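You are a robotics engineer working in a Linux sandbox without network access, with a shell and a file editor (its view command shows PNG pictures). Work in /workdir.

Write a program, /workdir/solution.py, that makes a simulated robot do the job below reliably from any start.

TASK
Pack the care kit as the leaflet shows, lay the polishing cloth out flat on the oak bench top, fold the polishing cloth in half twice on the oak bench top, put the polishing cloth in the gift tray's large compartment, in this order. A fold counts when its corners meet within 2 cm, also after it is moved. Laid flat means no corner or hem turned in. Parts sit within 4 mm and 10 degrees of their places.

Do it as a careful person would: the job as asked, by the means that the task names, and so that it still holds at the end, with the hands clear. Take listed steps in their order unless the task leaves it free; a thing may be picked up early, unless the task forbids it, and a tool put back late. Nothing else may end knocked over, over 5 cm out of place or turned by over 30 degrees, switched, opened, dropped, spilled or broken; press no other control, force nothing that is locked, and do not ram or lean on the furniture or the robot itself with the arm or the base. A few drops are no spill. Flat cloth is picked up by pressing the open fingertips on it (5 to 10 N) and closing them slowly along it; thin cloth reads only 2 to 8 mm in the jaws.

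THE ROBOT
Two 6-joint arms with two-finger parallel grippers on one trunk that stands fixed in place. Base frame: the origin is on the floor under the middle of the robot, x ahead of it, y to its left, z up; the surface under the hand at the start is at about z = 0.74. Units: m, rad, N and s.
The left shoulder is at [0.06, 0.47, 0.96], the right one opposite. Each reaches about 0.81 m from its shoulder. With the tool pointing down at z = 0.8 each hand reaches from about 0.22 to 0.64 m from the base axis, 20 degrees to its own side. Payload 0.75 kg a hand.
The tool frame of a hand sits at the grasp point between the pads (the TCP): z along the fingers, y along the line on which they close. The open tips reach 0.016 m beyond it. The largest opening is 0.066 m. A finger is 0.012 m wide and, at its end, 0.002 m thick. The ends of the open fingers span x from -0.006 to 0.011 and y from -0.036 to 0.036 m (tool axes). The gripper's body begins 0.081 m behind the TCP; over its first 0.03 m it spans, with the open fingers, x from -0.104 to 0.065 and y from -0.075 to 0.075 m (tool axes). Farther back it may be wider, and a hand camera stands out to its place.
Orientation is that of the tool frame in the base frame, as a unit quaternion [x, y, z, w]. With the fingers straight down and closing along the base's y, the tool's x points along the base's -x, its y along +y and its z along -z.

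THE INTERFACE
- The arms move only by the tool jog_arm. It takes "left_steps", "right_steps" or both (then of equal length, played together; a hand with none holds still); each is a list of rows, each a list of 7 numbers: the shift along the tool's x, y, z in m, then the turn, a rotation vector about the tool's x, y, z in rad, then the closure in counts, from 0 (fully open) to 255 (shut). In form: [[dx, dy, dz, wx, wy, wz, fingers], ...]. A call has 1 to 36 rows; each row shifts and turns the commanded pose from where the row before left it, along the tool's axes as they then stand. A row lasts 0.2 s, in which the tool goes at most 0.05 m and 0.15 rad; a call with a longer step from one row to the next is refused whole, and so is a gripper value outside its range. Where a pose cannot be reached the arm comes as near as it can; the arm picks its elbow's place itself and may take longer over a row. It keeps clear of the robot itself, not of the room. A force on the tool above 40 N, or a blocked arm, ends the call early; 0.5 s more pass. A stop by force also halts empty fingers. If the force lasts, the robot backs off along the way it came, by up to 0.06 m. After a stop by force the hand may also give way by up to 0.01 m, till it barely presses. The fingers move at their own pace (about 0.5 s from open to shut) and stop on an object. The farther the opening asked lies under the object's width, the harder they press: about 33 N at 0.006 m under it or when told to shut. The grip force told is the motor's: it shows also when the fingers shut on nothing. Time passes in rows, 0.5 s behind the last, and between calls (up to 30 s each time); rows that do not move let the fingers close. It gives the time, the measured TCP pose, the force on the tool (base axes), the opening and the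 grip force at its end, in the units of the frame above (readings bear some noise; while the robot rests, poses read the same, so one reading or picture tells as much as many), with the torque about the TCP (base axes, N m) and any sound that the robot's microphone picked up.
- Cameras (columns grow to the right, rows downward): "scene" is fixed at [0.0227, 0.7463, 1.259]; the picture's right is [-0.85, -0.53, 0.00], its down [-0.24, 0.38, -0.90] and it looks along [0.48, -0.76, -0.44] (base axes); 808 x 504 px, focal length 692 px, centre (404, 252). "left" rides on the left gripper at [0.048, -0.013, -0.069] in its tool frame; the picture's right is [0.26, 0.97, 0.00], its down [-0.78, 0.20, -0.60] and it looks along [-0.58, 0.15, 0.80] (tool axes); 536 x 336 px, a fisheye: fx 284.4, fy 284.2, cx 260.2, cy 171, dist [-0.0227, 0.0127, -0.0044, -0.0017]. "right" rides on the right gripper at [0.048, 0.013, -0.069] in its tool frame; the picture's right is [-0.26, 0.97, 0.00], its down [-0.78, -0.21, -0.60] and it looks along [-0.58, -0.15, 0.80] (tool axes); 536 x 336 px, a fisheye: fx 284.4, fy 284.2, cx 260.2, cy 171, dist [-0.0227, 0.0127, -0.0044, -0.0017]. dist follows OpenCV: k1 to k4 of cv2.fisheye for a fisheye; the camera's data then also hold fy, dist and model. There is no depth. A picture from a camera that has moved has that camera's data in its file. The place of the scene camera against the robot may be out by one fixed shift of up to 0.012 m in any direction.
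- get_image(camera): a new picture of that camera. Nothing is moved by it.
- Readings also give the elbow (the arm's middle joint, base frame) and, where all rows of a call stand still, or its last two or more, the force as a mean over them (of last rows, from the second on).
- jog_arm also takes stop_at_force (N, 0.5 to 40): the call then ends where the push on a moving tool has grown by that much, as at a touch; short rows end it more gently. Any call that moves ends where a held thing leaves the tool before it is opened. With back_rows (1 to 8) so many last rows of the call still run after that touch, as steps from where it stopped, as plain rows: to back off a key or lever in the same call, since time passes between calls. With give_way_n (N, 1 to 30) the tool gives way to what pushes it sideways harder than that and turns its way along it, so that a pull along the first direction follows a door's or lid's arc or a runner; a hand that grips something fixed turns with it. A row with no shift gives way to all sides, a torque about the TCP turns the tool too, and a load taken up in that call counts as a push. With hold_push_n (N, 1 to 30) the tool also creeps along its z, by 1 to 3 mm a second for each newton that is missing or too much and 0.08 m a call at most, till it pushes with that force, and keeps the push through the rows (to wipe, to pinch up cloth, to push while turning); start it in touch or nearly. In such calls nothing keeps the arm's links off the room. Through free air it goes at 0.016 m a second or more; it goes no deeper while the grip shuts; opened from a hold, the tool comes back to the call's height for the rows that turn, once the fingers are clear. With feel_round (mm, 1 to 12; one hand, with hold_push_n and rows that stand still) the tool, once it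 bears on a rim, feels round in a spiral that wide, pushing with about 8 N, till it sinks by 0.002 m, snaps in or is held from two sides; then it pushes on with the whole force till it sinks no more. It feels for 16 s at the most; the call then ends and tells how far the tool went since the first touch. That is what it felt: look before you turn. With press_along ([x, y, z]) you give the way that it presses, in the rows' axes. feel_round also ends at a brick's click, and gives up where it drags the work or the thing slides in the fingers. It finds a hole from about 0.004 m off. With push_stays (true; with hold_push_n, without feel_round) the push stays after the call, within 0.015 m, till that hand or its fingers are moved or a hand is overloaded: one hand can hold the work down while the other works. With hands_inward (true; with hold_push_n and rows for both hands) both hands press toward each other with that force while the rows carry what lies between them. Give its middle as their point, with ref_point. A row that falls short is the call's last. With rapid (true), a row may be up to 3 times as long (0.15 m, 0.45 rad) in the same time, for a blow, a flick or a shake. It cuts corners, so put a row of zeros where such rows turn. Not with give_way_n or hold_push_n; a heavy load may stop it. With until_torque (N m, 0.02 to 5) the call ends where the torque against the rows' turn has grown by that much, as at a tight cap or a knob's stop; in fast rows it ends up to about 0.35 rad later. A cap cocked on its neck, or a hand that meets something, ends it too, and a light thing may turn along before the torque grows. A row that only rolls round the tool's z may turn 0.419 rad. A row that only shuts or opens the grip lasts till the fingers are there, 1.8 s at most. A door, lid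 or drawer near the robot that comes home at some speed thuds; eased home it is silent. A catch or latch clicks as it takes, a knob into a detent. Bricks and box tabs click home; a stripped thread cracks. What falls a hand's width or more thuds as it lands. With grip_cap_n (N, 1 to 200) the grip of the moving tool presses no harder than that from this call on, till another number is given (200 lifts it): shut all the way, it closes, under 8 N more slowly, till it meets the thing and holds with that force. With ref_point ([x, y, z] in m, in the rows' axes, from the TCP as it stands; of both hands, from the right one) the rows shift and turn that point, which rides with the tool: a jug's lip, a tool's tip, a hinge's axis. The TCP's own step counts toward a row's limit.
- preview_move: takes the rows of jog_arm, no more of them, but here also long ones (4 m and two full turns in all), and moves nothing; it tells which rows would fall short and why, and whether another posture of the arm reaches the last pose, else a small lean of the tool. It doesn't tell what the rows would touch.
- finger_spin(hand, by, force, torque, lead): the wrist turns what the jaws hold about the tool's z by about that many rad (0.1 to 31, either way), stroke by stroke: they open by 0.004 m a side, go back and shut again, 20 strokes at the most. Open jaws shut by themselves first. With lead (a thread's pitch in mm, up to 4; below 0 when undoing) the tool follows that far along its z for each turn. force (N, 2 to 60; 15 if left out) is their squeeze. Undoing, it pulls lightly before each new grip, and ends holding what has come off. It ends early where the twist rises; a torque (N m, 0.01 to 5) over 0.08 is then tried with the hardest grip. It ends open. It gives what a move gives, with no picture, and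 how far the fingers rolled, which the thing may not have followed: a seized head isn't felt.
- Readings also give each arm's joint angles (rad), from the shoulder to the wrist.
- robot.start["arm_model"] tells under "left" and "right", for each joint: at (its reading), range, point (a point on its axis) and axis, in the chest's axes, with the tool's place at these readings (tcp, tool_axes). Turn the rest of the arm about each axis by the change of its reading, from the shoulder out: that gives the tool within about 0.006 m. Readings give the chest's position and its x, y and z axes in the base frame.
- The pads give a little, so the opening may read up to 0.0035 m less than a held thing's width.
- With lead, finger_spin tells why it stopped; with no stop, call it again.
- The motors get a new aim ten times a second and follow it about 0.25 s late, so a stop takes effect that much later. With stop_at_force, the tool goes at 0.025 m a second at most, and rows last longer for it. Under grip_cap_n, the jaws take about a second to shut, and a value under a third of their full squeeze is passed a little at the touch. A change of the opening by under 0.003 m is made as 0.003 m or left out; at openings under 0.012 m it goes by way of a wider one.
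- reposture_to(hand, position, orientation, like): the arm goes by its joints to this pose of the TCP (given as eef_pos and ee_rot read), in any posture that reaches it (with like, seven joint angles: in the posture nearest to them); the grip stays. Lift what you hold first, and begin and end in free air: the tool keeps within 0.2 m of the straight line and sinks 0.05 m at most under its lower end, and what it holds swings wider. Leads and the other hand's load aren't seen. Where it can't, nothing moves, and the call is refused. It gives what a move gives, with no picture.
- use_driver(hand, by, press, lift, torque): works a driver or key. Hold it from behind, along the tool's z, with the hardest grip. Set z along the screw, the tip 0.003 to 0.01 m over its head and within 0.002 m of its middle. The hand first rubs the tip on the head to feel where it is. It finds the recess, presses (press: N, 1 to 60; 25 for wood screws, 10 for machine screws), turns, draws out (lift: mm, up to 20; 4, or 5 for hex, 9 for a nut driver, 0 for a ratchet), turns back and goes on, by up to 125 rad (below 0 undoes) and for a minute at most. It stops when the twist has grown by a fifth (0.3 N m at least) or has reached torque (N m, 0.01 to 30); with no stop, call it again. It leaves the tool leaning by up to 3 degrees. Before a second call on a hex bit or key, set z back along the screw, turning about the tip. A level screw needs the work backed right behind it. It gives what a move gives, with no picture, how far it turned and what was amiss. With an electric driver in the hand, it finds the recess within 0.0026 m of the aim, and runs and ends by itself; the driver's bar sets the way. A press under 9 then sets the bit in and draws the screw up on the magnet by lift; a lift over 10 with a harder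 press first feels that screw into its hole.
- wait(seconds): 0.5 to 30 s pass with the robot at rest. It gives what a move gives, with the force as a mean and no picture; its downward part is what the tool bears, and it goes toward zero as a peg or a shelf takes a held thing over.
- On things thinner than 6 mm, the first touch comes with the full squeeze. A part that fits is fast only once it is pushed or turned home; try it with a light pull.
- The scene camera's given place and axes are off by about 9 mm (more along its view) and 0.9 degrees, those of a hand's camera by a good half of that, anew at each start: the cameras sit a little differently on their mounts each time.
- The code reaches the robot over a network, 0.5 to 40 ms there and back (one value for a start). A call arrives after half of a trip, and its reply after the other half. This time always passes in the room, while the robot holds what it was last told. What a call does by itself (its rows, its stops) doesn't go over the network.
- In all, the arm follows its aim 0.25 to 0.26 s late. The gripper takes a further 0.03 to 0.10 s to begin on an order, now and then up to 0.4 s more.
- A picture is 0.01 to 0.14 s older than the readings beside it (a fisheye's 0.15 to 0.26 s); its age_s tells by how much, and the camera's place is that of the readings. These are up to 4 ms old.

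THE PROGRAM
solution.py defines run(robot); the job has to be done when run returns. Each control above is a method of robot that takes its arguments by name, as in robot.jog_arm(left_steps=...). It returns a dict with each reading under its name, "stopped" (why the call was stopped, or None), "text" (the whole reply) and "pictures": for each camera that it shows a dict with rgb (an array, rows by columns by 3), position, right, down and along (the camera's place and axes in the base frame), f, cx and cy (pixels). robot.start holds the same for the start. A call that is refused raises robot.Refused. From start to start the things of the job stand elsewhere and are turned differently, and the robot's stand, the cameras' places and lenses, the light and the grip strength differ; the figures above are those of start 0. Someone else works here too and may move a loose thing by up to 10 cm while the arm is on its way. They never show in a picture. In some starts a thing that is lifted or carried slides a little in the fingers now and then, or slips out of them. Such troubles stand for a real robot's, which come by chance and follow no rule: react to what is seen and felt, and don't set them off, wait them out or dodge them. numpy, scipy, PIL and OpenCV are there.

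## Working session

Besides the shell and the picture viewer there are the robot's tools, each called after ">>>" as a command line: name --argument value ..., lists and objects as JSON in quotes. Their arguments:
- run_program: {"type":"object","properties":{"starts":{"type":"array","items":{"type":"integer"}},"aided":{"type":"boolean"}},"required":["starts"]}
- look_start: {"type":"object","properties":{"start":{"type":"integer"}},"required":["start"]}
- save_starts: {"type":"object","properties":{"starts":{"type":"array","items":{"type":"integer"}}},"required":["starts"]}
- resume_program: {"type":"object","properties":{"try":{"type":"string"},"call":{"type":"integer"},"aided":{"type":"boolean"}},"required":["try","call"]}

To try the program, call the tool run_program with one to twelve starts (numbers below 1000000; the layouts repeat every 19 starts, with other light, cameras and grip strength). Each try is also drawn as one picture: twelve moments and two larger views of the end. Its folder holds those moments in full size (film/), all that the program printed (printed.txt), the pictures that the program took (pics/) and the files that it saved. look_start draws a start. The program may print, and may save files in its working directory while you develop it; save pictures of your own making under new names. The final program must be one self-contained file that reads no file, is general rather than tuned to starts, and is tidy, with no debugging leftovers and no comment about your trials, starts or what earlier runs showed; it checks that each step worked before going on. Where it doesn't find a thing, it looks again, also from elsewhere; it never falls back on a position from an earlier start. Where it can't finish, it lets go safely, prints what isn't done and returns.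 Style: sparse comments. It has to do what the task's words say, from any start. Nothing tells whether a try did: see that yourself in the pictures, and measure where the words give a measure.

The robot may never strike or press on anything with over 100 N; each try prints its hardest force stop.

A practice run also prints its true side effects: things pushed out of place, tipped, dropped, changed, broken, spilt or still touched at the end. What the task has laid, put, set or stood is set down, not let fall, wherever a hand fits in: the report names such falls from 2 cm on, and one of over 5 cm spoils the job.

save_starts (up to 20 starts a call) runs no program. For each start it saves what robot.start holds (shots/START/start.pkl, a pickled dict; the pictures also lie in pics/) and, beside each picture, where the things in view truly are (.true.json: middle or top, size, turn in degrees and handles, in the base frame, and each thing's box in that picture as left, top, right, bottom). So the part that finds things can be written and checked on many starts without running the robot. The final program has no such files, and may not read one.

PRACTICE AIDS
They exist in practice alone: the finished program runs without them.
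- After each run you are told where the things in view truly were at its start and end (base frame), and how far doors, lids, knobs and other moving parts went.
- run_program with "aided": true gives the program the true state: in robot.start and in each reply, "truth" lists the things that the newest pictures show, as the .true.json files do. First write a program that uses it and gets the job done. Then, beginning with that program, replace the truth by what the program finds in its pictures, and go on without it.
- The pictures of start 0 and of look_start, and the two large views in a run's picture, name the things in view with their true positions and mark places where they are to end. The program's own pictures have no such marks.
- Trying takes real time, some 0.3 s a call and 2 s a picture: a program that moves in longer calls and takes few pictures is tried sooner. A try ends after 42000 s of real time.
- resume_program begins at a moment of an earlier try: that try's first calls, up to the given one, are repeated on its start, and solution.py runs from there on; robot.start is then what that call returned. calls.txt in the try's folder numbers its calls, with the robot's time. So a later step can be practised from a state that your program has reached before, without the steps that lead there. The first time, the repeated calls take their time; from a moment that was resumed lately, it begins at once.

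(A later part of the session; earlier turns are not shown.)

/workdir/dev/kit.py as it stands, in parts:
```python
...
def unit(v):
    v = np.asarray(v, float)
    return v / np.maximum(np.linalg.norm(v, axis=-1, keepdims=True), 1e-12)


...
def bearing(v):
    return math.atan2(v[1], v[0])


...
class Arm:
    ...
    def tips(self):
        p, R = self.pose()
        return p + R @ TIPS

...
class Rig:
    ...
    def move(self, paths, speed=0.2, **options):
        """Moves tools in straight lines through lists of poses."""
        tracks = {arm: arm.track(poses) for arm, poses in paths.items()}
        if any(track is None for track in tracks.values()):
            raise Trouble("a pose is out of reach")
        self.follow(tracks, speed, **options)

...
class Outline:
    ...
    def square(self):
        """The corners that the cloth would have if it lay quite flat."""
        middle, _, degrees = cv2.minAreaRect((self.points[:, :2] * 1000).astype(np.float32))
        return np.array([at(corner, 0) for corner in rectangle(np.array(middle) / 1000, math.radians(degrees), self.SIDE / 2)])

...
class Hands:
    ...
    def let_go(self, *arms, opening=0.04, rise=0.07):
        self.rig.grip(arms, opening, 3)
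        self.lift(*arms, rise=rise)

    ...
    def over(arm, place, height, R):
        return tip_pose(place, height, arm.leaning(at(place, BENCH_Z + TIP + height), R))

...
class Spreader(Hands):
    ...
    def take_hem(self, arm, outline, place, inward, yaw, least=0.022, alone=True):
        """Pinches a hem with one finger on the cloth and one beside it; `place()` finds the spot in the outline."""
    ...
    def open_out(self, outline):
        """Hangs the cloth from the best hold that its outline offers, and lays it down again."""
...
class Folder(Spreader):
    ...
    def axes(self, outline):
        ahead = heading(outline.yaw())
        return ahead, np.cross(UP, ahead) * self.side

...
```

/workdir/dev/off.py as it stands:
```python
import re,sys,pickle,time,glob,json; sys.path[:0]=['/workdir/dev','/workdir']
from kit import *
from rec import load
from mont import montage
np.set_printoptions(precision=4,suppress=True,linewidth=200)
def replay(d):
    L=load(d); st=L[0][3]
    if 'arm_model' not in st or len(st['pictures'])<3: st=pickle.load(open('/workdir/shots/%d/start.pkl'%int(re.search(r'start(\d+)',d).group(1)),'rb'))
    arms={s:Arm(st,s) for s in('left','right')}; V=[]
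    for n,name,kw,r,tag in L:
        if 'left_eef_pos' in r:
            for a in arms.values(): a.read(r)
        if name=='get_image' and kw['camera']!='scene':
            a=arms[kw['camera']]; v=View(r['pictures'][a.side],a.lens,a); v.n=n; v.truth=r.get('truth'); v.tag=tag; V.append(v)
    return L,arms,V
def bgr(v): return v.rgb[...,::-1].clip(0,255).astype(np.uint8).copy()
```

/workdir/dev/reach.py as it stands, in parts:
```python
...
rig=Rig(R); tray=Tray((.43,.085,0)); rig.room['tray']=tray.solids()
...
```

```bash
cd /workdir; cat src/k_outline.py; cat src/n_job.py; cat dev/x_r.py dev/x_u.py dev/x_l.py; cat dev/sum.sh
```

```text
def cloth_tip(view, place, way):
    """The cloth's outermost point near a place in a close picture, or that place if the picture shows none."""
    plan = Plan(place[:2] - 0.035, place[:2] + 0.035, 0.001)
    colours, seen = plan.lay(view, BENCH_Z + 0.002)
    points = plan.xy[morph(seen & is_cloth(colours), cv2.MORPH_OPEN, 1)]
    tip = at(points[np.argmax(points @ way[:2])], 0) if len(points) else place
    return tip if norm(tip - place) < 0.02 and view.sees(at(tip + 0.004 * way, BENCH_Z)) else place


class Corner:
    """A point of the cloth's outline that may be one of its own corners."""

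    def __init__(self, outline, index):
        def along(a, b):
            return outline.points[(index + np.arange(a, b, np.sign(b))) % len(outline.points)]

        def blur(a, b):
            return sample(outline.blur, outline.PLAN.cells(along(a, b))).mean()
        self.index, self.place, self.spoke = index, outline.points[index], outline.points[index] - outline.centre
        self.legs = [unit(along(12 * s, 22 * s).mean(0) - along(2 * s, 9 * s).mean(0)) for s in (1, -1)]
        self.angle, self.blur = angle(*self.legs), blur(-5, 5) + 0.23 * max(blur(3, 25), blur(-3, -25))

    def chance(self, tail):
        """Own corners tend to be square, to lie flat, to stand far out and to trail behind."""
        odds = math.exp(1.25 * unit(self.spoke) @ tail + 16 * norm(self.spoke) - 2.5 * abs(self.angle - 1.5) - 300 * self.blur - 0.3)
        return odds / (1 + odds)


class Outline:
    """The cloth as seen from above. Where the views disagree on its edge (`blur`), it is off the bench."""
    SIDE = 0.28
    PLAN = Plan((0.1, -0.8), (1.0, 0.8), 0.002)

    def __init__(self, views, z=BENCH_Z + 0.002):
        self.z = z
        cloth, ground, seen = np.any([self.classify(view) for view in views], 0)
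        self.blur = cv2.distanceTransform(morph(cloth, cv2.MORPH_CLOSE, 2).astype(np.uint8), cv2.DIST_L2, 3) * self.PLAN.cell
        self.trace(cloth & ~ground)
        self.hidden = self.PLAN.xy[morph(self.mask, cv2.MORPH_DILATE, 2) & ~seen]

    def classify(self, view):
        colours, seen = self.PLAN.lay(view, self.z)
        seen &= np.linalg.norm(self.PLAN.xy - view.c[:2], axis=-1) < 1.6 * (view.c[2] - self.z)
        return seen & is_cloth(colours), seen & (is_wood(colours) | is_tray(colours)), seen

    def trace(self, mask):
        mask = largest(morph(morph(mask, cv2.MORPH_CLOSE, 2), cv2.MORPH_OPEN, 1))
        self.mask = ndimage.binary_fill_holes(mask)
        self.share, self.corners = self.mask.sum() * (self.PLAN.cell / self.SIDE) ** 2, []
        if self.share < 0.04:
            return
        self.centre = at(self.PLAN.xy[self.mask].mean(0), 0)
        ring = cv2.findContours(self.mask.astype(np.uint8), cv2.RETR_EXTERNAL, cv2.CHAIN_APPROX_NONE)[0][0][:, 0]
        ring = ndimage.gaussian_filter1d(self.PLAN.places(ring), 0.8, axis=0, mode="wrap")
        run = np.r_[0, np.cumsum(np.linalg.norm(np.diff(ring, axis=0), axis=1))]
        marks = np.arange(0, run[-1], self.PLAN.cell)
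        self.points = np.column_stack([np.interp(marks, run, ring[:, 0]), np.interp(marks, run, ring[:, 1]), 0 * marks])
        before, after = unit(self.points - np.roll(self.points, 12, 0)), unit(np.roll(self.points, -12, 0) - self.points)
        bend = np.arctan2(np.cross(before, after)[:, 2], (before * after).sum(1))
        bend *= np.sign(bend.sum())
        peaks = (bend > 0.65) & (bend == ndimage.maximum_filter1d(bend, 25, mode="wrap"))
        self.corners = [Corner(self, i) for i in np.flatnonzero(peaks)]

    def refresh(self, view):
        """Takes a close picture's word for what it shows; tells whether the cloth is still where it was."""
        cloth, ground, _ = self.classify(view)
        changed = (cloth & ~self.mask) | (ground & self.mask)
        self.trace(cloth | (self.mask & ~ground))
        return self.share >= 0.04 and not morph(changed, cv2.MORPH_OPEN, 9).any()

    def extreme(self, direction):
        return self.points[np.argmax(self.points @ direction)]

    def inside(self, margin):
        """Places on the cloth that keep a margin from its edge, or as much of one as there is."""
        depth = cv2.distanceTransform(self.mask.astype(np.uint8), cv2.DIST_L2, 5) * self.PLAN.cell
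        places = self.PLAN.xy[depth >= min(margin, 0.7 * depth.max())]
        return np.column_stack([places, np.zeros(len(places))])

    def covers(self, place):
        return sample(self.mask.astype(np.float32), self.PLAN.cells(place)) > 0.5

    def overlap(self, thing):
        return self.mask[self.PLAN.fill(thing.footprint())].mean()

    def hem(self, place, outward):
        """Where the cloth ends on the line through a place."""
        line = at(place, 0) + np.arange(-0.08, 0.08, 0.001)[:, None] * outward
        inside = self.covers(line)
        if not inside.any():
            raise Trouble("the cloth's hem is not where it was")
        return line[inside][-1]

    def corner(self, a, b):
        """Where the edges that face two directions meet."""
        tip = self.extreme(a + b)
        return self.hem(tip - 0.025 * b, a) @ a * a + self.hem(tip - 0.025 * a, b) @ b * b

    def beside(self, corner, offset):
        """The place at an offset from a corner, which is followed if it has slid since it was seen."""
        def unlike(other):
            return norm(other.place - corner.place) + 0.04 * sum(map(angle, other.legs, corner.legs))
        limit = 0.06 if self.covers(corner.place + 0.01 * unit(sum(corner.legs))) else 0.13
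        corner.place = min((c for c in self.corners if unlike(c) < limit), key=unlike, default=corner).place
        return corner.place + offset

    def is_hem(self, a, b):
        """Whether one whole hem runs straight between two corners."""
        across, (i, j) = np.cross(UP, unit(b.place - a.place)), sorted((a.index, b.index))
        off = np.abs((self.points - a.place) @ across)
        bulge = min(off[i:j].max(), np.r_[off[j:], off[:i]].max())
        return bulge < 0.025 and 0.19 < norm(b.place - a.place) < 0.295 and min(a.angle, b.angle) > 0.75

    def straight_edge(self, corners):
        """A place well along the longest straight edge that leaves one of the corners, and the way inward there."""
        def run(index, sense):
            line = self.points[(index + sense * np.arange(3, 76)) % len(self.points)]
            count = max(n for n in range(1, len(line)) if np.abs(np.cross(line[:n] - line[0], unit(line[n] - line[0]))).max() < 0.004)
            return line[:count + 1]
        line = max((run(k, sense) for k in [c.index for c in corners] or [0] for sense in (1, -1)), key=len)
        inward = np.cross(UP, unit(line[-1] - line[0]))
        return line[-len(line) // 8], inward * np.sign(inward @ (self.centre - line[-1]))

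    def yaw(self):
        return wrap(4 * math.radians(cv2.minAreaRect((self.points[:, :2] * 1000).astype(np.float32))[2])) / 4

    def square(self):
        """The corners that the cloth would have if it lay quite flat."""
        middle, _, degrees = cv2.minAreaRect((self.points[:, :2] * 1000).astype(np.float32))
        return np.array([at(corner, 0) for corner in rectangle(np.array(middle) / 1000, math.radians(degrees), self.SIDE / 2)])

    def misses(self, places):
        outside = cv2.distanceTransform((~self.mask).astype(np.uint8), cv2.DIST_L2, 5) * self.PLAN.cell
        return sample(outside, self.PLAN.cells(places))

    def shortfall(self):
        """How far the cloth falls short of a full square at worst, and toward which side."""
        rim = np.linspace(self.square(), np.roll(self.square(), 1, 0), 12, endpoint=False).reshape(-1, 3)
        misses = self.misses(rim)
        return misses.max(), unit(rim[np.argmax(misses)] - self.centre)

    def curled(self):
        """Those corners of the full square at which the cloth falls short or stands up."""
        def blur(corner):
            return sample(self.blur, self.PLAN.cells(self.points[np.argsort(np.linalg.norm(self.points - corner, axis=1))[:20]])).max()
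        return [corner for corner in self.square() if self.misses(corner) > 0.0145 or blur(corner) > 0.005]

    def flat(self):
        square = sum(c.angle < 1.95 for c in self.corners) == len(self.corners) == 4
        return square and self.share > 0.915 and self.shortfall()[0] < 0.02

    def folded(self, times, slack=0.0):
        """Whether the cloth has the size and the square shape that one or two even folds give it."""
        sides = np.sort(cv2.minAreaRect((self.points[:, :2] * 1000).astype(np.float32))[1]) / 1000
        usual, filled = (0.145, 0.283) if times == 1 else (0.143, 0.152), self.share * self.SIDE ** 2 / sides.prod()
        return np.abs(sides - usual).max() < 0.016 + slack and filled > 0.86 - 10 * slack

    def slide(self, views, outward, depth, farthest):
        """Finds how the cloth's end toward `outward` has slid inward; gives the map from old places to new."""
        end = self.points @ outward > self.extreme(outward) @ outward - depth
        normal = np.cross(UP, unit(np.roll(self.points, -3, 0) - np.roll(self.points, 3, 0)))[end][::2]
        points = self.points[end][::2]
        normal *= np.sign(((points - self.centre) * normal).sum())
        cloth, ground, _ = np.any([self.classify(view) for view in views], 0)
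        field, middle = cv2.GaussianBlur(np.where(ground, -1, cloth).astype(np.float32), (0, 0), 2), points.mean(0)

        def fit(turn, shifts):
            inner, outer = (sample(field, self.PLAN.cells((points + s * normal - middle) @ rz(turn).T + middle + shifts[:, None]))
                            for s in (-0.003, 0.005))
            scores = (np.minimum(inner, -outer).clip(0) + inner.clip(None, 0)).sum(1)
            return scores.max(), turn, shifts[np.argmax(scores)]
        turn, shift = 0.0, -farthest / 2 * outward
        for along, aside, sway, step in ((farthest / 2, 0.06, 0.4, 0.004), (0.005, 0.005, 0.035, 0.001)):
            shifts = np.array([shift + a * outward + b * np.cross(UP, outward)
                               for a in np.arange(-along, along, step) for b in np.arange(-aside, aside, step)])
            score, turn, shift = max(fit(turn + t, shifts) for t in np.arange(-sway, sway, 7 * step))
        if score < 6:
            raise Trouble("the cloth's far hem is out of sight")
        return lambda p: rz(turn) @ (p - middle) + middle + shift


class Job:
    """The steps of the task."""

    def __init__(self, rig):
        self.rig, self.folder = rig, None
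        self.tray, views = survey(rig)
        self.bench = Bench(views, self.tray)
        rig.room.update(self.bench.solids)
        self.basket = self.find_basket(views)
        rig.room["basket"] = self.basket.solids()
        self.side = 1 if self.basket.place[1] > self.tray.place[1] else -1
        self.packer = Packer(rig, self.tray, self.bench, rig.right if self.side > 0 else rig.left)
        self.packer.review(views)

    def find_basket(self, views):
        for ahead in (0.38, 0.32, 0.35):
            cloth = Outline(views[-12:], BENCH_Z + 0.02)
            basket = Basket.find(views, cloth.centre) if cloth.share >= 0.04 else None
            if basket:
                return basket
            views = sweep(self.rig, ahead)
        raise Trouble("the basket with the cloth was not found")

    def fold(self):
        self.folder = Folder(self.rig, self.tray, self.bench, self.basket, self.side)
        self.folder.finish()

    def tidy(self):
        self.folder.move_basket(self.basket)

    def clear_hands(self):
            self.packer.free_hand()
            if self.folder:
                self.folder.recover()
        for arm in self.rig.arms:
            with contextlib.suppress(Trouble):
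                self.rig.park(arm)


def run(robot):
    try:
        job = Job(Rig(robot))
    except Exception as error:
        print("Nothing is done:", error)
        return
    for name, step in (("packing the care kit", job.packer.pack), ("folding the cloth and putting it in the tray", job.fold),
                       ("putting the basket back", job.tidy), ("the last check of the care kit", job.packer.pack)):
        try:
            step()
        except Exception as error:
            print(f"Not done: {name} ({error})")
        job.clear_hands()

LIMIT=520
@guarded
def run(robot):
    setup(robot).finish()
_mv=Rig.move
def mv(s,paths,*a,**k):
    _mv(s,paths,*a,**k)
    if G.rec.tag=='lay' and k.get('still')==3: s.look(s.right); c=C(); log('HANG',mm(c[1]-s.left.tips()),mm(c[0]-s.right.tips()),mm(norm(c[1]-c[2])),mm(norm(c[1]-c[0])))
Rig.move=mv
_lay=Folder.lay
def lay(s,w): _lay(s,w); s.see(); raise SystemError('stop')
Folder.lay=lay
@guarded
def run(robot):
    setup(robot).finish()
def lay(self,width,V):
    a, b = (at(arm.tips(), 0) for arm in (self.helper, self.main))
    reach = max(x for x in np.arange(0, 0.4, 0.005) if norm(self.spot(x, 0.07) - at(self.helper.chain.shoulder, 0)) < V.get('reach',0.745))
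    far, near = self.spot(reach, 0.07 + width / 2), self.spot(max(V.get('near',-0.025), reach - V.get('travel',0.3)), 0.09 + width / 2)
    turn, up, down = wrap(bearing(self.out) - bearing(b - a)), {}, {}
    for arm, sign in ((self.helper, -1), (self.main, 1)):
        def pose(place, height, share=1.0, lean=0.0):
            spin = np.clip(turn, arm.goal[5] - 2.4, arm.goal[5] + 2.4)+V.get('spin',0)*(sign<0)
            R = rot(np.cross(UP, sign * unit(b - a)) * 0.2) @ arm.upright()
            return self.over(arm, place, height, ry(lean) @ rz(share * spin) @ blend(arm.aim()[1], R, min(1.0, 2 * share)))
        up[arm] = []
        for t in np.linspace(0, 1, 6):
            half = sign * (t * width + (1 - t) * max(norm(b - a), 0.16)) / 2 * heading(bearing(b - a) + t * turn)
            middle = a + unit(b - a) * max(norm(b - a), 0.16) / 2
            up[arm].append(pose((1 - t) * middle + t * (far - 0.1 * self.AHEAD) + half, min(0.32, 0.1 + 0.7 * t), t))
        up[arm].append(pose(far + half, 0.3))
        down[arm] = [pose(far + (near - far) * share + half, height, 1, 0.2 * lean) for share, height, lean in V.get('path',((0, 0.255, 0), (0.36, 0.15, 0), (0.72, 0.05, 0.7), (1, 0.03, 1), (1, 0.01, 1)))]
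    self.rig.move(up, 0.15, still=V.get('still',3)); V.get('nopic') or pic('scene','right'); log(*[mm(x.pose()[1][:,k]) for x in down for k in (2,1)])
    if V.get('step'):
        for i in range(len(down[self.main])):
            self.rig.move({x:down[x][i:i+1] for x in down},.15); pic('scene','right')
    else: self.rig.move(down, 0.15); pic('scene','right')
    if 'wipe' in V:
        w,*path=V['wipe']; self.rig.grip(list(down),w,2)
        self.rig.move({x:[(x.aim()[0]-d*self.AHEAD+h*UP,x.aim()[1]) for d,h in path] for x in down},.06); self.lift(*down,rise=.04)
    else: self.let_go(*down, opening=0.03)
    pic('scene','right'); self.last_seen=near+.12*self.AHEAD
@guarded
def run(robot):
    f=at_state(robot,'127'); V=variant(); log('V',V); lay(f,.224,V)
    for st in V.get('then',()):
        o=f.see(); eval(st); pic('right')
for d in /workdir/runs/$1; do echo -n "${d##*start}: "; grep -E " (draw_out|trail|lay|turn|tow|spread|recover|smooth)@| (F1|F2|IN|TROUBLE|EXC|near|CHECK) " $d/log.txt | grep -v "near .* [23]$" | sed 's/, /,/g' | awk '/RAISED/{sub(/@.*/,"",$3); printf "!%s ",$3; next} /spread@/{printf "FLAT%s(%s,t%s) ",substr($NF,2),$1,$2; next} /@/{sub(/@.*/,"",$3); printf "%s%s ",($3=="turn"?"u":$3=="tow"?"w":$3),substr($NF,3); next} {$2=""; printf "{%s} ",substr($0,1,75)}'; echo; done
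```

```bash
cd /workdir; cat dev/common.py
```

```text
import sys,time,pickle,os; sys.path[:0]=['/workdir/dev']
from kit import *
from rec import Rec
np.set_printoptions(precision=4,suppress=True,linewidth=200)
def save(rig,tray,name):
    if not os.environ.get('DRY'): pickle.dump(([a.__dict__ for a in rig.arms],tray.place),open('/workdir/tmp/'+name+'.pkl','wb'))
def restore(rig,name):
    ds,pl=pickle.load(open('/workdir/tmp/'+name+'.pkl','rb'))
    for a,d in zip(rig.arms,ds): a.__dict__.update({k:v for k,v in d.items() if k not in('chain','lens','load')})
    return Tray(pl)
def guarded(fn):
    def run(robot):
        try: fn(robot)
        except Exception as ex:
            import traceback
            print('EXC',repr(ex),[(f.name,f.lineno) for f in traceback.extract_tb(ex.__traceback__)][1:])
    return run
def variant():
    v=open('/workdir/tmp/var').read().split()
    if not os.environ.get('DRY'): open('/workdir/tmp/var','w').write(' '.join(v[1:]+v[:1]))
    return os.environ.get('V',v[0])
```

```bash
cd /workdir/dev; cat x_t.py; echo ------; cat mk.py; echo ------; cat x_cloth.py | head -120; echo -----; cat ../runs/141_start11/log.txt | cut -c1-200 | tail -20
```

```text
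def e(): c=C(); log('edges',[int(276-1000*norm(c[i]-c[(i+1)%4])) for i in range(4)])
@guarded
def run(robot):
    V=variant(); f=at_state(robot,V[0]); log('V',V); rig=f.rig
    for st in V[1:]:
        o=f.see(); exec(st,globals(),locals()); pic('right'); e()
------
"""mk.py file : solution.py = head of x_cloth.py + file"""
import sys
open('/workdir/solution.py','w').write(open('/workdir/dev/x_cloth.py').read().split('#MAIN')[0]+open(sys.argv[1]).read())
------
import sys; sys.path[:0]=['/workdir/dev']
from tracer import *
import glob
trace(Folder,'see see_basket draw_out take_middle trail lay turn tow open_out spread recover take_hem take_midline first_fold take_end second_fold take_fold stow smooth pat shift take_corners move_basket finish',saving=('see',))
_see=Folder.see
def see(s,*a,**k):
    if G.rec.clock>LIMIT and G.rec.tag in ('spread','open_out'): raise SystemError('time')
    o=_see(s,*a,**k); t=G.ctx.pop('after',None)
    if t:
        (pairs if t=='F1' else f2)(t); z=np.sort(cv2.minAreaRect((o.points[:,:2]*1000).astype(np.float32))[1]); ok=o.folded(1 if t=='F1' else 2,.012*(t=='IN'))
        if ok and CLOSE and (t!='IN' or G.ctx.get('patted')): close(s,o,t)
        log('size' if ok else 'CHECK',z.round().astype(int).tolist(),'%.2f'%o.share,'gap %d'%(1000*s.tray.compartment_gap(o.points)) if t=='IN' else '')
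    return o
Folder.see=see; LIMIT=700; CLOSE=0
def close(s,o,t):
    a,b=s.axes(o); tag=G.rec.tag; G.rec.tag='close'+t
    for k in dict(F1=(1,-1),F2=(1,),IN=(-1,))[t]:
        w=unit(k*a+b); inspect(s.rig,s.main,at(o.extreme(w)-.012*w,.745),.15,[(bearing(-w)+x,.6) for x in (-.6,.6)])
    G.rec.tag=tag
for n,t in dict(first_fold='F1',second_fold='F2',stow='IN',pat='IN').items():
    def w(fn,t=t):
        def g(*a): fn(*a); G.ctx['after']=t; G.ctx['patted']=fn.__name__=='pat'
        return g
    setattr(Folder,n,w(getattr(Folder,n)))
def C(): return np.array(truth('polishing cloth')['own_corners'])+G.off
_pinch=Folder.pinch
def pinch(s,arm,*a):
    r=_pinch(s,arm,*a); s.rig.look(arm); c=C()-arm.tips(); log('pinch',arm.side,r,'%.1f'%(arm.width*1000),mm(min(c,key=norm))); return r
Folder.pinch=pinch
_grip=Rig.grip
def grip(s,arms,*a,**k):
    if G.rec.tag in ('first_fold','second_fold'): s.look(s.right); log('release',*[mm(x.tips()-[0,0,.74]) for x in arms],cloth())
    _grip(s,arms,*a,**k)
Rig.grip=grip
_play=Rig.play
def play(s,rows,*a,**k):
    if G.rec.tag=='second_fold' and len(rows)==2 and len(rows[s.left])==2: s.look(s.right); log('release',*[mm(x.tips()-[0,0,.74]) for x in rows],cloth())
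    _play(s,rows,*a,**k)
Rig.play=play
_tm=Folder.take_midline
def tm(s,o): _tm(s,o); s.rig.look(s.main); log('pinched')
Folder.take_midline=tm
def at_state(robot,run):
    d='%s_start%d'%(run,start_no()); t=robot.start['clock']
    N=[int(re.search(r'state(\d+)',p).group(1)) for p in glob.glob('/workdir/runs/%s/state*.pkl'%d)]
    call=min((abs(float(l.split()[1])-t),-int(l.split()[0])) for l in open('/workdir/runs/%s/calls.txt'%d) if l[0].isdigit())[1]*-1
    n=max(k for k in N if k<=call); return resume(robot,d,n,call if call>n else None)['f']
def pairs(t='F1'):
    c=C(); b=min(([c[0]-c[1],c[3]-c[2]],[c[0]-c[3],c[1]-c[2]]),key=lambda r:max(map(norm,r))); log(t,mm(b)); return max(map(norm,b))
def f2(t='F2'):
    c=C(); c=c[np.argsort(c[:,2])]; d=max(norm((a-b)[:2]) for a in c for b in c); log(t,mm(c[1:]-c[0]),mm(d),mm(max(norm(a-b) for a in c for b in c))); return d
def setup(robot):
    rig=Rig(begin(robot)); tray,bench,basket=cached(rig)
    rig.room['parts']=[Solid(tray.pocket(n)+UP*h/2,np.eye(3),(0,0,h/2),rad) for n,rad,h in zip(Tray.POCKETS,(.01,.022,.015,.025,.01),(.064,.048,.076,.046,.064))]
    f=Folder(rig,tray,bench,basket,-1); G.ctx=dict(f=f,home=basket,quiet=('basket','walls')); f.last_seen=basket.place
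    return f
def variant():
    n=int(open('/workdir/tmp/n').read()); open('/workdir/tmp/n','w').write(str(n+1)); return eval(open('/workdir/tmp/v').read())[n]
#MAIN
@guarded
def run(robot):
    setup(robot).finish()
-----
  38   82    see@32  share 0.33 c[427, -211] short 121  w66.1/65.8 [[439,-201,1],[414,-81,1],[370,-322,1],[494,-308,1]] 0.35
  40   86     see_basket@38  [441, -514] -0 w66.1/65.8 [[439,-201,1],[414,-81,1],[370,-322,1],[494,-308,1]] 0.35
  50  108     see_basket@46  [718, -473] -0 w66.1/66.1 [[439,-201,1],[414,-81,1],[370,-322,1],[494,-308,1]] 0.35
  50  108    move_basket@38   w66.1/66.1 [[439,-201,1],[414,-81,1],[370,-322,1],[494,-308,1]] 0.35
  56  117    see@50  share 0.34 c[428, -208] short 110  w66.1/66.1 [[439,-201,1],[414,-81,1],[370,-322,1],[494,-308,1]] 0.35
  61  131     turn@56   w66.1/66.1 [[412,-159,1],[518,-95,1],[295,-102,1],[328,-246,1]] 0.36
  67  140     see@61  share 0.33 c[402, -148] short 120  w66.1/66.1 [[412,-159,1],[518,-95,1],[295,-102,1],[328,-246,1]] 0.36
  75  155      pinch left True 2.2 [-6, 13, 8]
  75  155     take_hem@67 left  w2.2/66.1 [[411,-159,1],[519,-95,1],[319,-105,19],[327,-246,1]] 0.35
  83  169      pinch right True 2.2 [2, -14, 15]
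  83  169     take_hem@75 right  w2.2/2.2 [[411,-159,1],[520,-95,1],[324,-60,32],[346,-230,36]] 0.35
  85  174      HANG [-22, -11, -242] [27, 14, -265] 232 200
  97  198      see@88  share 0.86 c[356, -216] short 29  w14.0/65.8 [[497,-347,1],[465,-92,1],[230,-92,-39],[229,-355,-22]] 0.91
 102  208      tow@97   w14.0/12.0 [[609,-347,1],[574,-85,1],[315,-88,5],[330,-354,7]] 0.99
 102  208     lay@83   w14.0/12.0 [[609,-347,1],[574,-85,1],[315,-88,5],[330,-354,7]] 0.99
 110  220     see@102  share 0.94 c[457, -214] short 20  w14.0/65.8 [[609,-347,1],[574,-85,1],[315,-88,5],[330,-354,7]] 0.99
 110  220    open_out@56 RAISED SystemError('stop')
 110  220   spread@4 RAISED SystemError('stop')
 110  220  finish@0 RAISED SystemError('stop')
 110  220  EXC SystemError('stop') [('run', 69), ('finish', 2441), ('spread', 2206), ('open_out', 2156), ('lay', 65)]
```

```bash
cd /workdir/dev; cat >> x_t.py <<'EOF'
def flick(s,o,inset=.05,h=.06,back=.03):
    arm=s.main; corner=max(o.square(),key=o.misses); ahead,out=s.axes(o); way=unit(corner-o.centre)
    s.take_hem(arm,o,lambda:corner+inset*out,-ahead,bearing(out))
    p,R=arm.tips(),arm.aim()[1]
    s.rig.move({arm:[s.over(arm,p,h,R)]},.1,still=3); pic('scene','right')
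    s.rig.move({arm:[s.over(arm,p-back*way,.012,R)]},.1); pic('scene','right')
    s.let_go(arm,opening=.025)
EOF
echo 0 > ../tmp/n; cat > ../tmp/v <<'EOF'
[('141','f.open_out(o)','0'),('141','flick(f,o)','0')]
EOF
python3 mk.py x_t.py; grep -n "lay@\|see@" ../runs/127_start2/log.txt | head -12 | cut -c1-160;  grep -n "lay@\|see@" ../runs/117_start18/log.txt | head -12 | cut -c1-100
```

```text
2:  11   19    see@4  share 0.43 c[483, -341] short 73  w65.9/65.9 [[560,-239,41],[383,-276,5],[401,-435,5],[577,-388,7]] 0.41
9:  40   83    see@34  share 0.33 c[426, -211] short 104  w65.9/65.9 [[453,-174,1],[354,-107,1],[369,-314,1],[503,-297,1]] 0.36
13:  58  118    see@52  share 0.33 c[426, -211] short 105  w65.9/65.9 [[453,-174,1],[354,-107,1],[369,-314,1],[503,-297,1]] 0.36
15:  69  141     see@63  share 0.34 c[391, -162] short 105  w65.9/65.9 [[434,-186,1],[479,-76,1],[286,-101,1],[293,-229,1]] 0.38
20:  98  199      see@89  share 0.88 c[360, -221] short 22  w30.4/65.9 [[513,-343,1],[471,-89,1],[232,-90,-11],[236,-357,11]] 0.92
22: 103  210     lay@85   w30.4/12.1 [[600,-354,1],[578,-95,1],[335,-74,1],[324,-343,10]] 0.95
24: 111  221    see@103  share 0.90 c[458, -215] short 23  w30.4/65.9 [[600,-354,1],[578,-95,1],[335,-74,1],[324,-343,10]] 0.95
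26: 122  240    see@116  share 0.93 c[466, -203] short 16  w30.4/65.9 [[609,-343,1],[595,-80,1],[337,-68,1],[334,-338,11]] 0.98
28: 133  258    see@127  share 0.94 c[397, -188] short 15  w30.4/65.9 [[547,-323,1],[523,-67,1],[262,-60,1],[271,-332,10]] 0.99
34: 158  320   see@151  share 0.49 c[404, -132] short 77  w24.6/65.5 [[542,-196,1],[280,-179,7],[278,-197,9],[547,-192,12]] 0.50
38: 169  338     see@163  share 0.49 c[472, -166] short 78  w24.6/65.5 [[613,-227,1],[348,-214,7],[346,-232,9],[618,-223,12]] 0.50
45: 201  399   see@194  share 0.25 c[359, -131] short 107  w17.5/65.9 [[412,-213,1],[403,-192,9],[413,-206,6],[416,-208,5]] 0.26
2:  11   21    see@4  share 0.48 c[650, -427] short 73  w66.0/66.0 [[709,-329,41],[531,-364,5],[547,
9:  40   90    see@34  share 0.35 c[438, -209] short 113  w66.0/66.0 [[461,-182,1],[368,-98,1],[391,
13:  58  123    see@52  share 0.35 c[437, -209] short 114  w66.0/65.8 [[461,-182,1],[368,-98,1],[391
15:  69  147     see@63  share 0.38 c[402, -158] short 123  w66.0/65.8 [[420,-186,1],[505,-72,1],[28
20:  98  205      see@89  share 0.91 c[366, -215] short 20  w30.2/66.0 [[509,-349,1],[485,-91,1],[22
22: 103  216     lay@85   w30.2/11.4 [[609,-350,1],[593,-87,1],[336,-76,2],[331,-342,6]] 0.98
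24: 111  227    see@103  share 0.94 c[470, -208] short 19  w30.2/65.9 [[609,-350,1],[593,-87,1],[336
27: 129  259    see@121  share 0.96 c[453, -190] short 16  w30.2/66.0 [[596,-330,1],[580,-72,1],[315
29: 140  277    see@134  share 0.94 c[400, -186] short 17  w30.2/66.0 [[546,-323,1],[525,-67,1],[261
35: 167  343   see@158  share 0.48 c[422, -124] short 79  w25.0/66.0 [[564,-173,1],[298,-176,7],[293
39: 180  364     see@172  share 0.48 c[472, -163] short 83  w25.0/66.0 [[615,-213,1],[347,-211,8],[3
46: 212  425   see@205  share 0.25 c[386, -136] short 108  w17.9/65.6 [[429,-216,1],[420,-191,7],[43
```

>>> resume_program --try "141_start11" --call 110 --aided true

```text
start 11: the program ran to its end; ended at 318 s after 60 calls; force stops 0; side effects: care basket was pushed out of place; picture: runs/142_start11/film.png
truly, at the start (base frame, m): silver dip jar middle [0.448, 0.317, 0.768], turned -91.0 degrees; gem wash bottle middle [0.508, 0.237, 0.786], turned 137.0 degrees; rouge stick middle [0.498, 0.298, 0.78], turned -154.0 degrees; polish stick middle [0.386, 0.204, 0.771], turned -105.0 degrees; buffing block middle [0.285, 0.256, 0.768], turned -104.0 degrees; polishing cloth middle [0.662, -0.487, 0.759], its own corners [[0.778, -0.434, 0.781], [0.604, -0.381, 0.745], [0.543, -0.529, 0.745], [0.72, -0.572, 0.747]], 41% lying open; oak bench top top [0.645, 0.085, 0.74], turned -90.0 degrees; gift tray's large compartment top [0.395, 0.085, 0.745], turned -90.0 degrees; care goods board middle [0.448, 0.265, 0.744], turned -88.0 degrees; gift tray middle [0.43, 0.085, 0.753], turned -90.0 degrees
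truly, at the end (base frame, m): silver dip jar middle [0.448, 0.317, 0.768], turned -91.0 degrees; gem wash bottle middle [0.508, 0.237, 0.786], turned 137.0 degrees; rouge stick middle [0.498, 0.298, 0.78], turned -154.0 degrees; polish stick middle [0.386, 0.204, 0.771], turned -105.0 degrees; buffing block middle [0.285, 0.256, 0.768], turned -104.0 degrees; polishing cloth middle [0.456, -0.214, 0.742], its own corners [[0.598, -0.357, 0.741], [0.581, -0.094, 0.741], [0.329, -0.081, 0.757], [0.321, -0.347, 0.751]], 98% lying open; oak bench top top [0.645, 0.085, 0.74], turned -90.0 degrees; gift tray's large compartment top [0.395, 0.085, 0.745], turned -90.0 degrees; care goods board middle [0.448, 0.265, 0.744], turned -88.0 degrees; gift tray middle [0.43, 0.085, 0.753], turned -90.0 degrees; teal t-shirt middle [0.627, 0.631, 0.766], its own corners (two of the hem, then the upper outer ends) [[0.604, 0.686, 0.746], [0.65, 0.66, 0.742], [0.593, 0.621, 0.741], [0.773, 0.632, 0.747]], the middle of its top edge [0.665, 0.591, 0.742], 20% lying open
```

>>> resume_program --try "141_start11" --call 110 --aided true

```text
start 11: the program ran to its end; ended at 264 s after 33 calls; force stops 0; side effects: care basket was pushed out of place; picture: runs/143_start11/film.png
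truly, at the start (base frame, m): silver dip jar middle [0.448, 0.317, 0.768], turned -91.0 degrees; gem wash bottle middle [0.508, 0.237, 0.786], turned 137.0 degrees; rouge stick middle [0.498, 0.298, 0.78], turned -154.0 degrees; polish stick middle [0.386, 0.204, 0.771], turned -105.0 degrees; buffing block middle [0.285, 0.256, 0.768], turned -104.0 degrees; polishing cloth middle [0.662, -0.487, 0.759], its own corners [[0.778, -0.434, 0.781], [0.604, -0.381, 0.745], [0.543, -0.529, 0.745], [0.72, -0.572, 0.747]], 41% lying open; oak bench top top [0.645, 0.085, 0.74], turned -90.0 degrees; gift tray's large compartment top [0.395, 0.085, 0.745], turned -90.0 degrees; care goods board middle [0.448, 0.265, 0.744], turned -88.0 degrees; gift tray middle [0.43, 0.085, 0.753], turned -90.0 degrees
truly, at the end (base frame, m): silver dip jar middle [0.448, 0.317, 0.768], turned -91.0 degrees; gem wash bottle middle [0.508, 0.237, 0.786], turned 137.0 degrees; rouge stick middle [0.498, 0.298, 0.78], turned -154.0 degrees; polish stick middle [0.386, 0.204, 0.771], turned -105.0 degrees; buffing block middle [0.285, 0.256, 0.768], turned -104.0 degrees; polishing cloth middle [0.467, -0.206, 0.743], its own corners [[0.617, -0.339, 0.741], [0.59, -0.112, 0.741], [0.33, -0.074, 0.744], [0.336, -0.346, 0.747]], 95% lying open; oak bench top top [0.645, 0.085, 0.74], turned -90.0 degrees; gift tray's large compartment top [0.395, 0.085, 0.745], turned -90.0 degrees; care goods board middle [0.448, 0.265, 0.744], turned -88.0 degrees; gift tray middle [0.43, 0.085, 0.753], turned -90.0 degrees; teal t-shirt middle [0.627, 0.631, 0.766], its own corners (two of the hem, then the upper outer ends) [[0.604, 0.686, 0.746], [0.65, 0.66, 0.742], [0.593, 0.621, 0.741], [0.773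, 0.632, 0.747]], the middle of its top edge [0.665, 0.591, 0.742], 20% lying open
```

```bash
cd /workdir/runs; for d in 142_* 143_*; do echo $d; cut -c1-170 $d/log.txt; done
```

```text
142_start11
 110    0  V ('141', 'f.open_out(o)', '0')
 118  232  see@110  share 0.94 c[458, -213] short 21  w14.0/65.8 [[609,-347,1],[574,-85,1],[315,-88,5],[330,-354,7]] 0.99
 126  247    pinch left False 0.0 [-15, 23, -9]
 135  257    pinch left True 2.5 [0, 30, -2]
 135  257   take_hem@118 left  w2.5/65.8 [[609,-345,1],[572,-85,1],[344,-77,9],[327,-348,6]] 0.95
 142  267    pinch right True 2.0 [4, -24, 12]
 142  267   take_hem@135 right  w2.5/2.0 [[603,-350,1],[572,-87,1],[344,-77,10],[353,-348,35]] 0.90
 155  295    see@146  share 0.93 c[363, -220] short 19  w13.7/65.5 [[515,-350,1],[479,-93,1],[220,-97,-5],[235,-361,11]] 0.97
 160  306    tow@155   w13.7/11.5 [[598,-357,1],[581,-94,1],[329,-81,17],[321,-347,11]] 0.98
 160  306   lay@142   w13.7/11.5 [[598,-357,1],[581,-94,1],[329,-81,17],[321,-347,11]] 0.98
 160  306  open_out@118   w13.7/11.5 [[598,-357,1],[581,-94,1],[329,-81,17],[321,-347,11]] 0.98
 161  306  pic [324, 422, 275] [559, -209, 68] [[598,-357,1],[581,-94,1],[329,-81,17],[321,-347,11]] 0.98
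 161  306  edges [12, 23, 9, -1]
 169  317  see@161  share 0.93 c[456, -215] short 19  w13.7/65.8 [[598,-357,1],[581,-94,1],[329,-81,17],[321,-347,11]] 0.98
 170  317  pic [324, 422, 275] [308, -99, 307] [[598,-357,1],[581,-94,1],[329,-81,17],[321,-347,11]] 0.98
 170  317  edges [12, 23, 9, -1]
143_start11
 110    0  V ('141', 'flick(f,o)', '0')
 118  232  see@110  share 0.93 c[457, -214] short 20  w14.0/65.8 [[609,-347,1],[574,-85,1],[315,-88,5],[330,-354,7]] 0.99
 125  243   pinch right True 2.2 [19, 15, 3]
 125  243  take_hem@118 right  w14.0/2.2 [[616,-340,1],[590,-102,9],[329,-76,6],[336,-346,7]] 0.96
 128  245  pic [323, 423, 275] [564, -118, 42] [[617,-338,1],[575,-93,50],[329,-76,6],[336,-346,7]] 0.94
 131  246  pic [323, 423, 275] [547, -139, 8] [[617,-338,1],[567,-131,10],[329,-75,4],[336,-346,7]] 0.93
 134  249  pic [323, 423, 275] [549, -140, 77] [[617,-339,1],[590,-112,1],[330,-74,4],[336,-346,7]] 0.95
 134  249  edges [47, 13, 3, -5]
 142  263  see@134  share 0.91 c[463, -209] short 41  w14.0/65.5 [[617,-339,1],[590,-112,1],[330,-74,4],[336,-346,7]] 0.95
 143  263  pic [323, 423, 275] [308, -92, 306] [[617,-339,1],[590,-112,1],[330,-74,4],[336,-346,7]] 0.95
 143  263  edges [47, 13, 3, -5]
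```

```bash
cd /workdir/dev; cat z2.py; ls ../runs/142_start11/ ../runs/142_start11/pics | head -60
```

```text
"""z2.py cols corner half 'pattern:which,...' RUN_K ... : rectified crops round a true corner, from the 3 views before a log line"""
from off import *
from s9 import last
cols,ci,half,specs=int(sys.argv[1]),int(sys.argv[2]),float(sys.argv[3]),sys.argv[4].split(',')
ims=[];lab=[]
for r in sys.argv[5:]:
    d='/workdir/runs/%s_start%s'%tuple(r.split('_')); f,off=last(d); L,arms,V=replay(d)
    for x in f.rig.arms: arms[x.side].errors=x.errors
    lines=open(d+'/log.txt').read().split('\n')
    for s in specs:
        pat,w,*k=s.split(':'); i=[i for i,l in enumerate(lines) if pat in l][int(w)]; l=next(l for l in lines[i-(pat=='spread@'):] if ' see@' in l)
        n1,n0=int(l.split()[0]),int(re.search(r'see@(\d+)',l).group(1)); c=np.array(eval(re.search(r'\[\[\S*\]\]',l).group(0)))[ci]/1000
        vs=[v for v in V if n0<v.n<=n1][:3]
        for v in ([vs[min(int(j),len(vs)-1)] for j in k[0]] if k else vs):
            v.update(); pl=Plan(c[:2]-half,c[:2]+half,half/120); col,seen=pl.lay(v,.742); im=np.clip(col[...,::-1]*1.1,0,255).astype(np.uint8)
            im=np.ascontiguousarray(cv2.resize(im,(240,240))); cv2.circle(im,(120,120),2,(0,255,0),-1); ims.append(im); lab.append('%s:%d'%(r,v.n))
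montage(ims,'/workdir/tmp/m.png',cols,1,lab)
../runs/142_start11/:
calls.txt
film
film.png
log.pkl
log.txt
pics
printed.txt
solution.py
state110.pkl
state146.pkl
state161.pkl

../runs/142_start11/pics:
137_right.json
137_right.png
139_right.json
139_right.png
142_right.json
142_right.png
144_right.json
144_right.png
146_right.json
146_right.png
150_left.json
150_left.png
155_left.json
155_left.png
159_left.json
159_left.png
165_left.json
165_left.png
167_right.json
167_right.png
173_right.json
173_right.png
181_right.json
181_right.png
183_right.json
183_right.png
185_right.json
185_right.png
187_right.json
187_right.png
194_right.json
194_right.png
196_right.json
196_right.png
198_right.json
198_right.png
200_right.json
200_right.png
203_right.json
203_right.png
204_right.json
204_right.png
```

```bash
cd /workdir/dev; python3 z2.py 6 1 .06 'see@110:0,see@161:0' 142_11; cp ../tmp/m.png ../tmp/m1.png; python3 z2.py 6 1 .06 'see@110:0,see@134:0' 143_11; python3 -c "
import cv2,numpy as np
cv2.imwrite('/workdir/tmp/m.png',np.vstack([cv2.imread('/workdir/tmp/m1.png'),cv2.imread('/workdir/tmp/m.png')]))"
```

```text
(no output)
```

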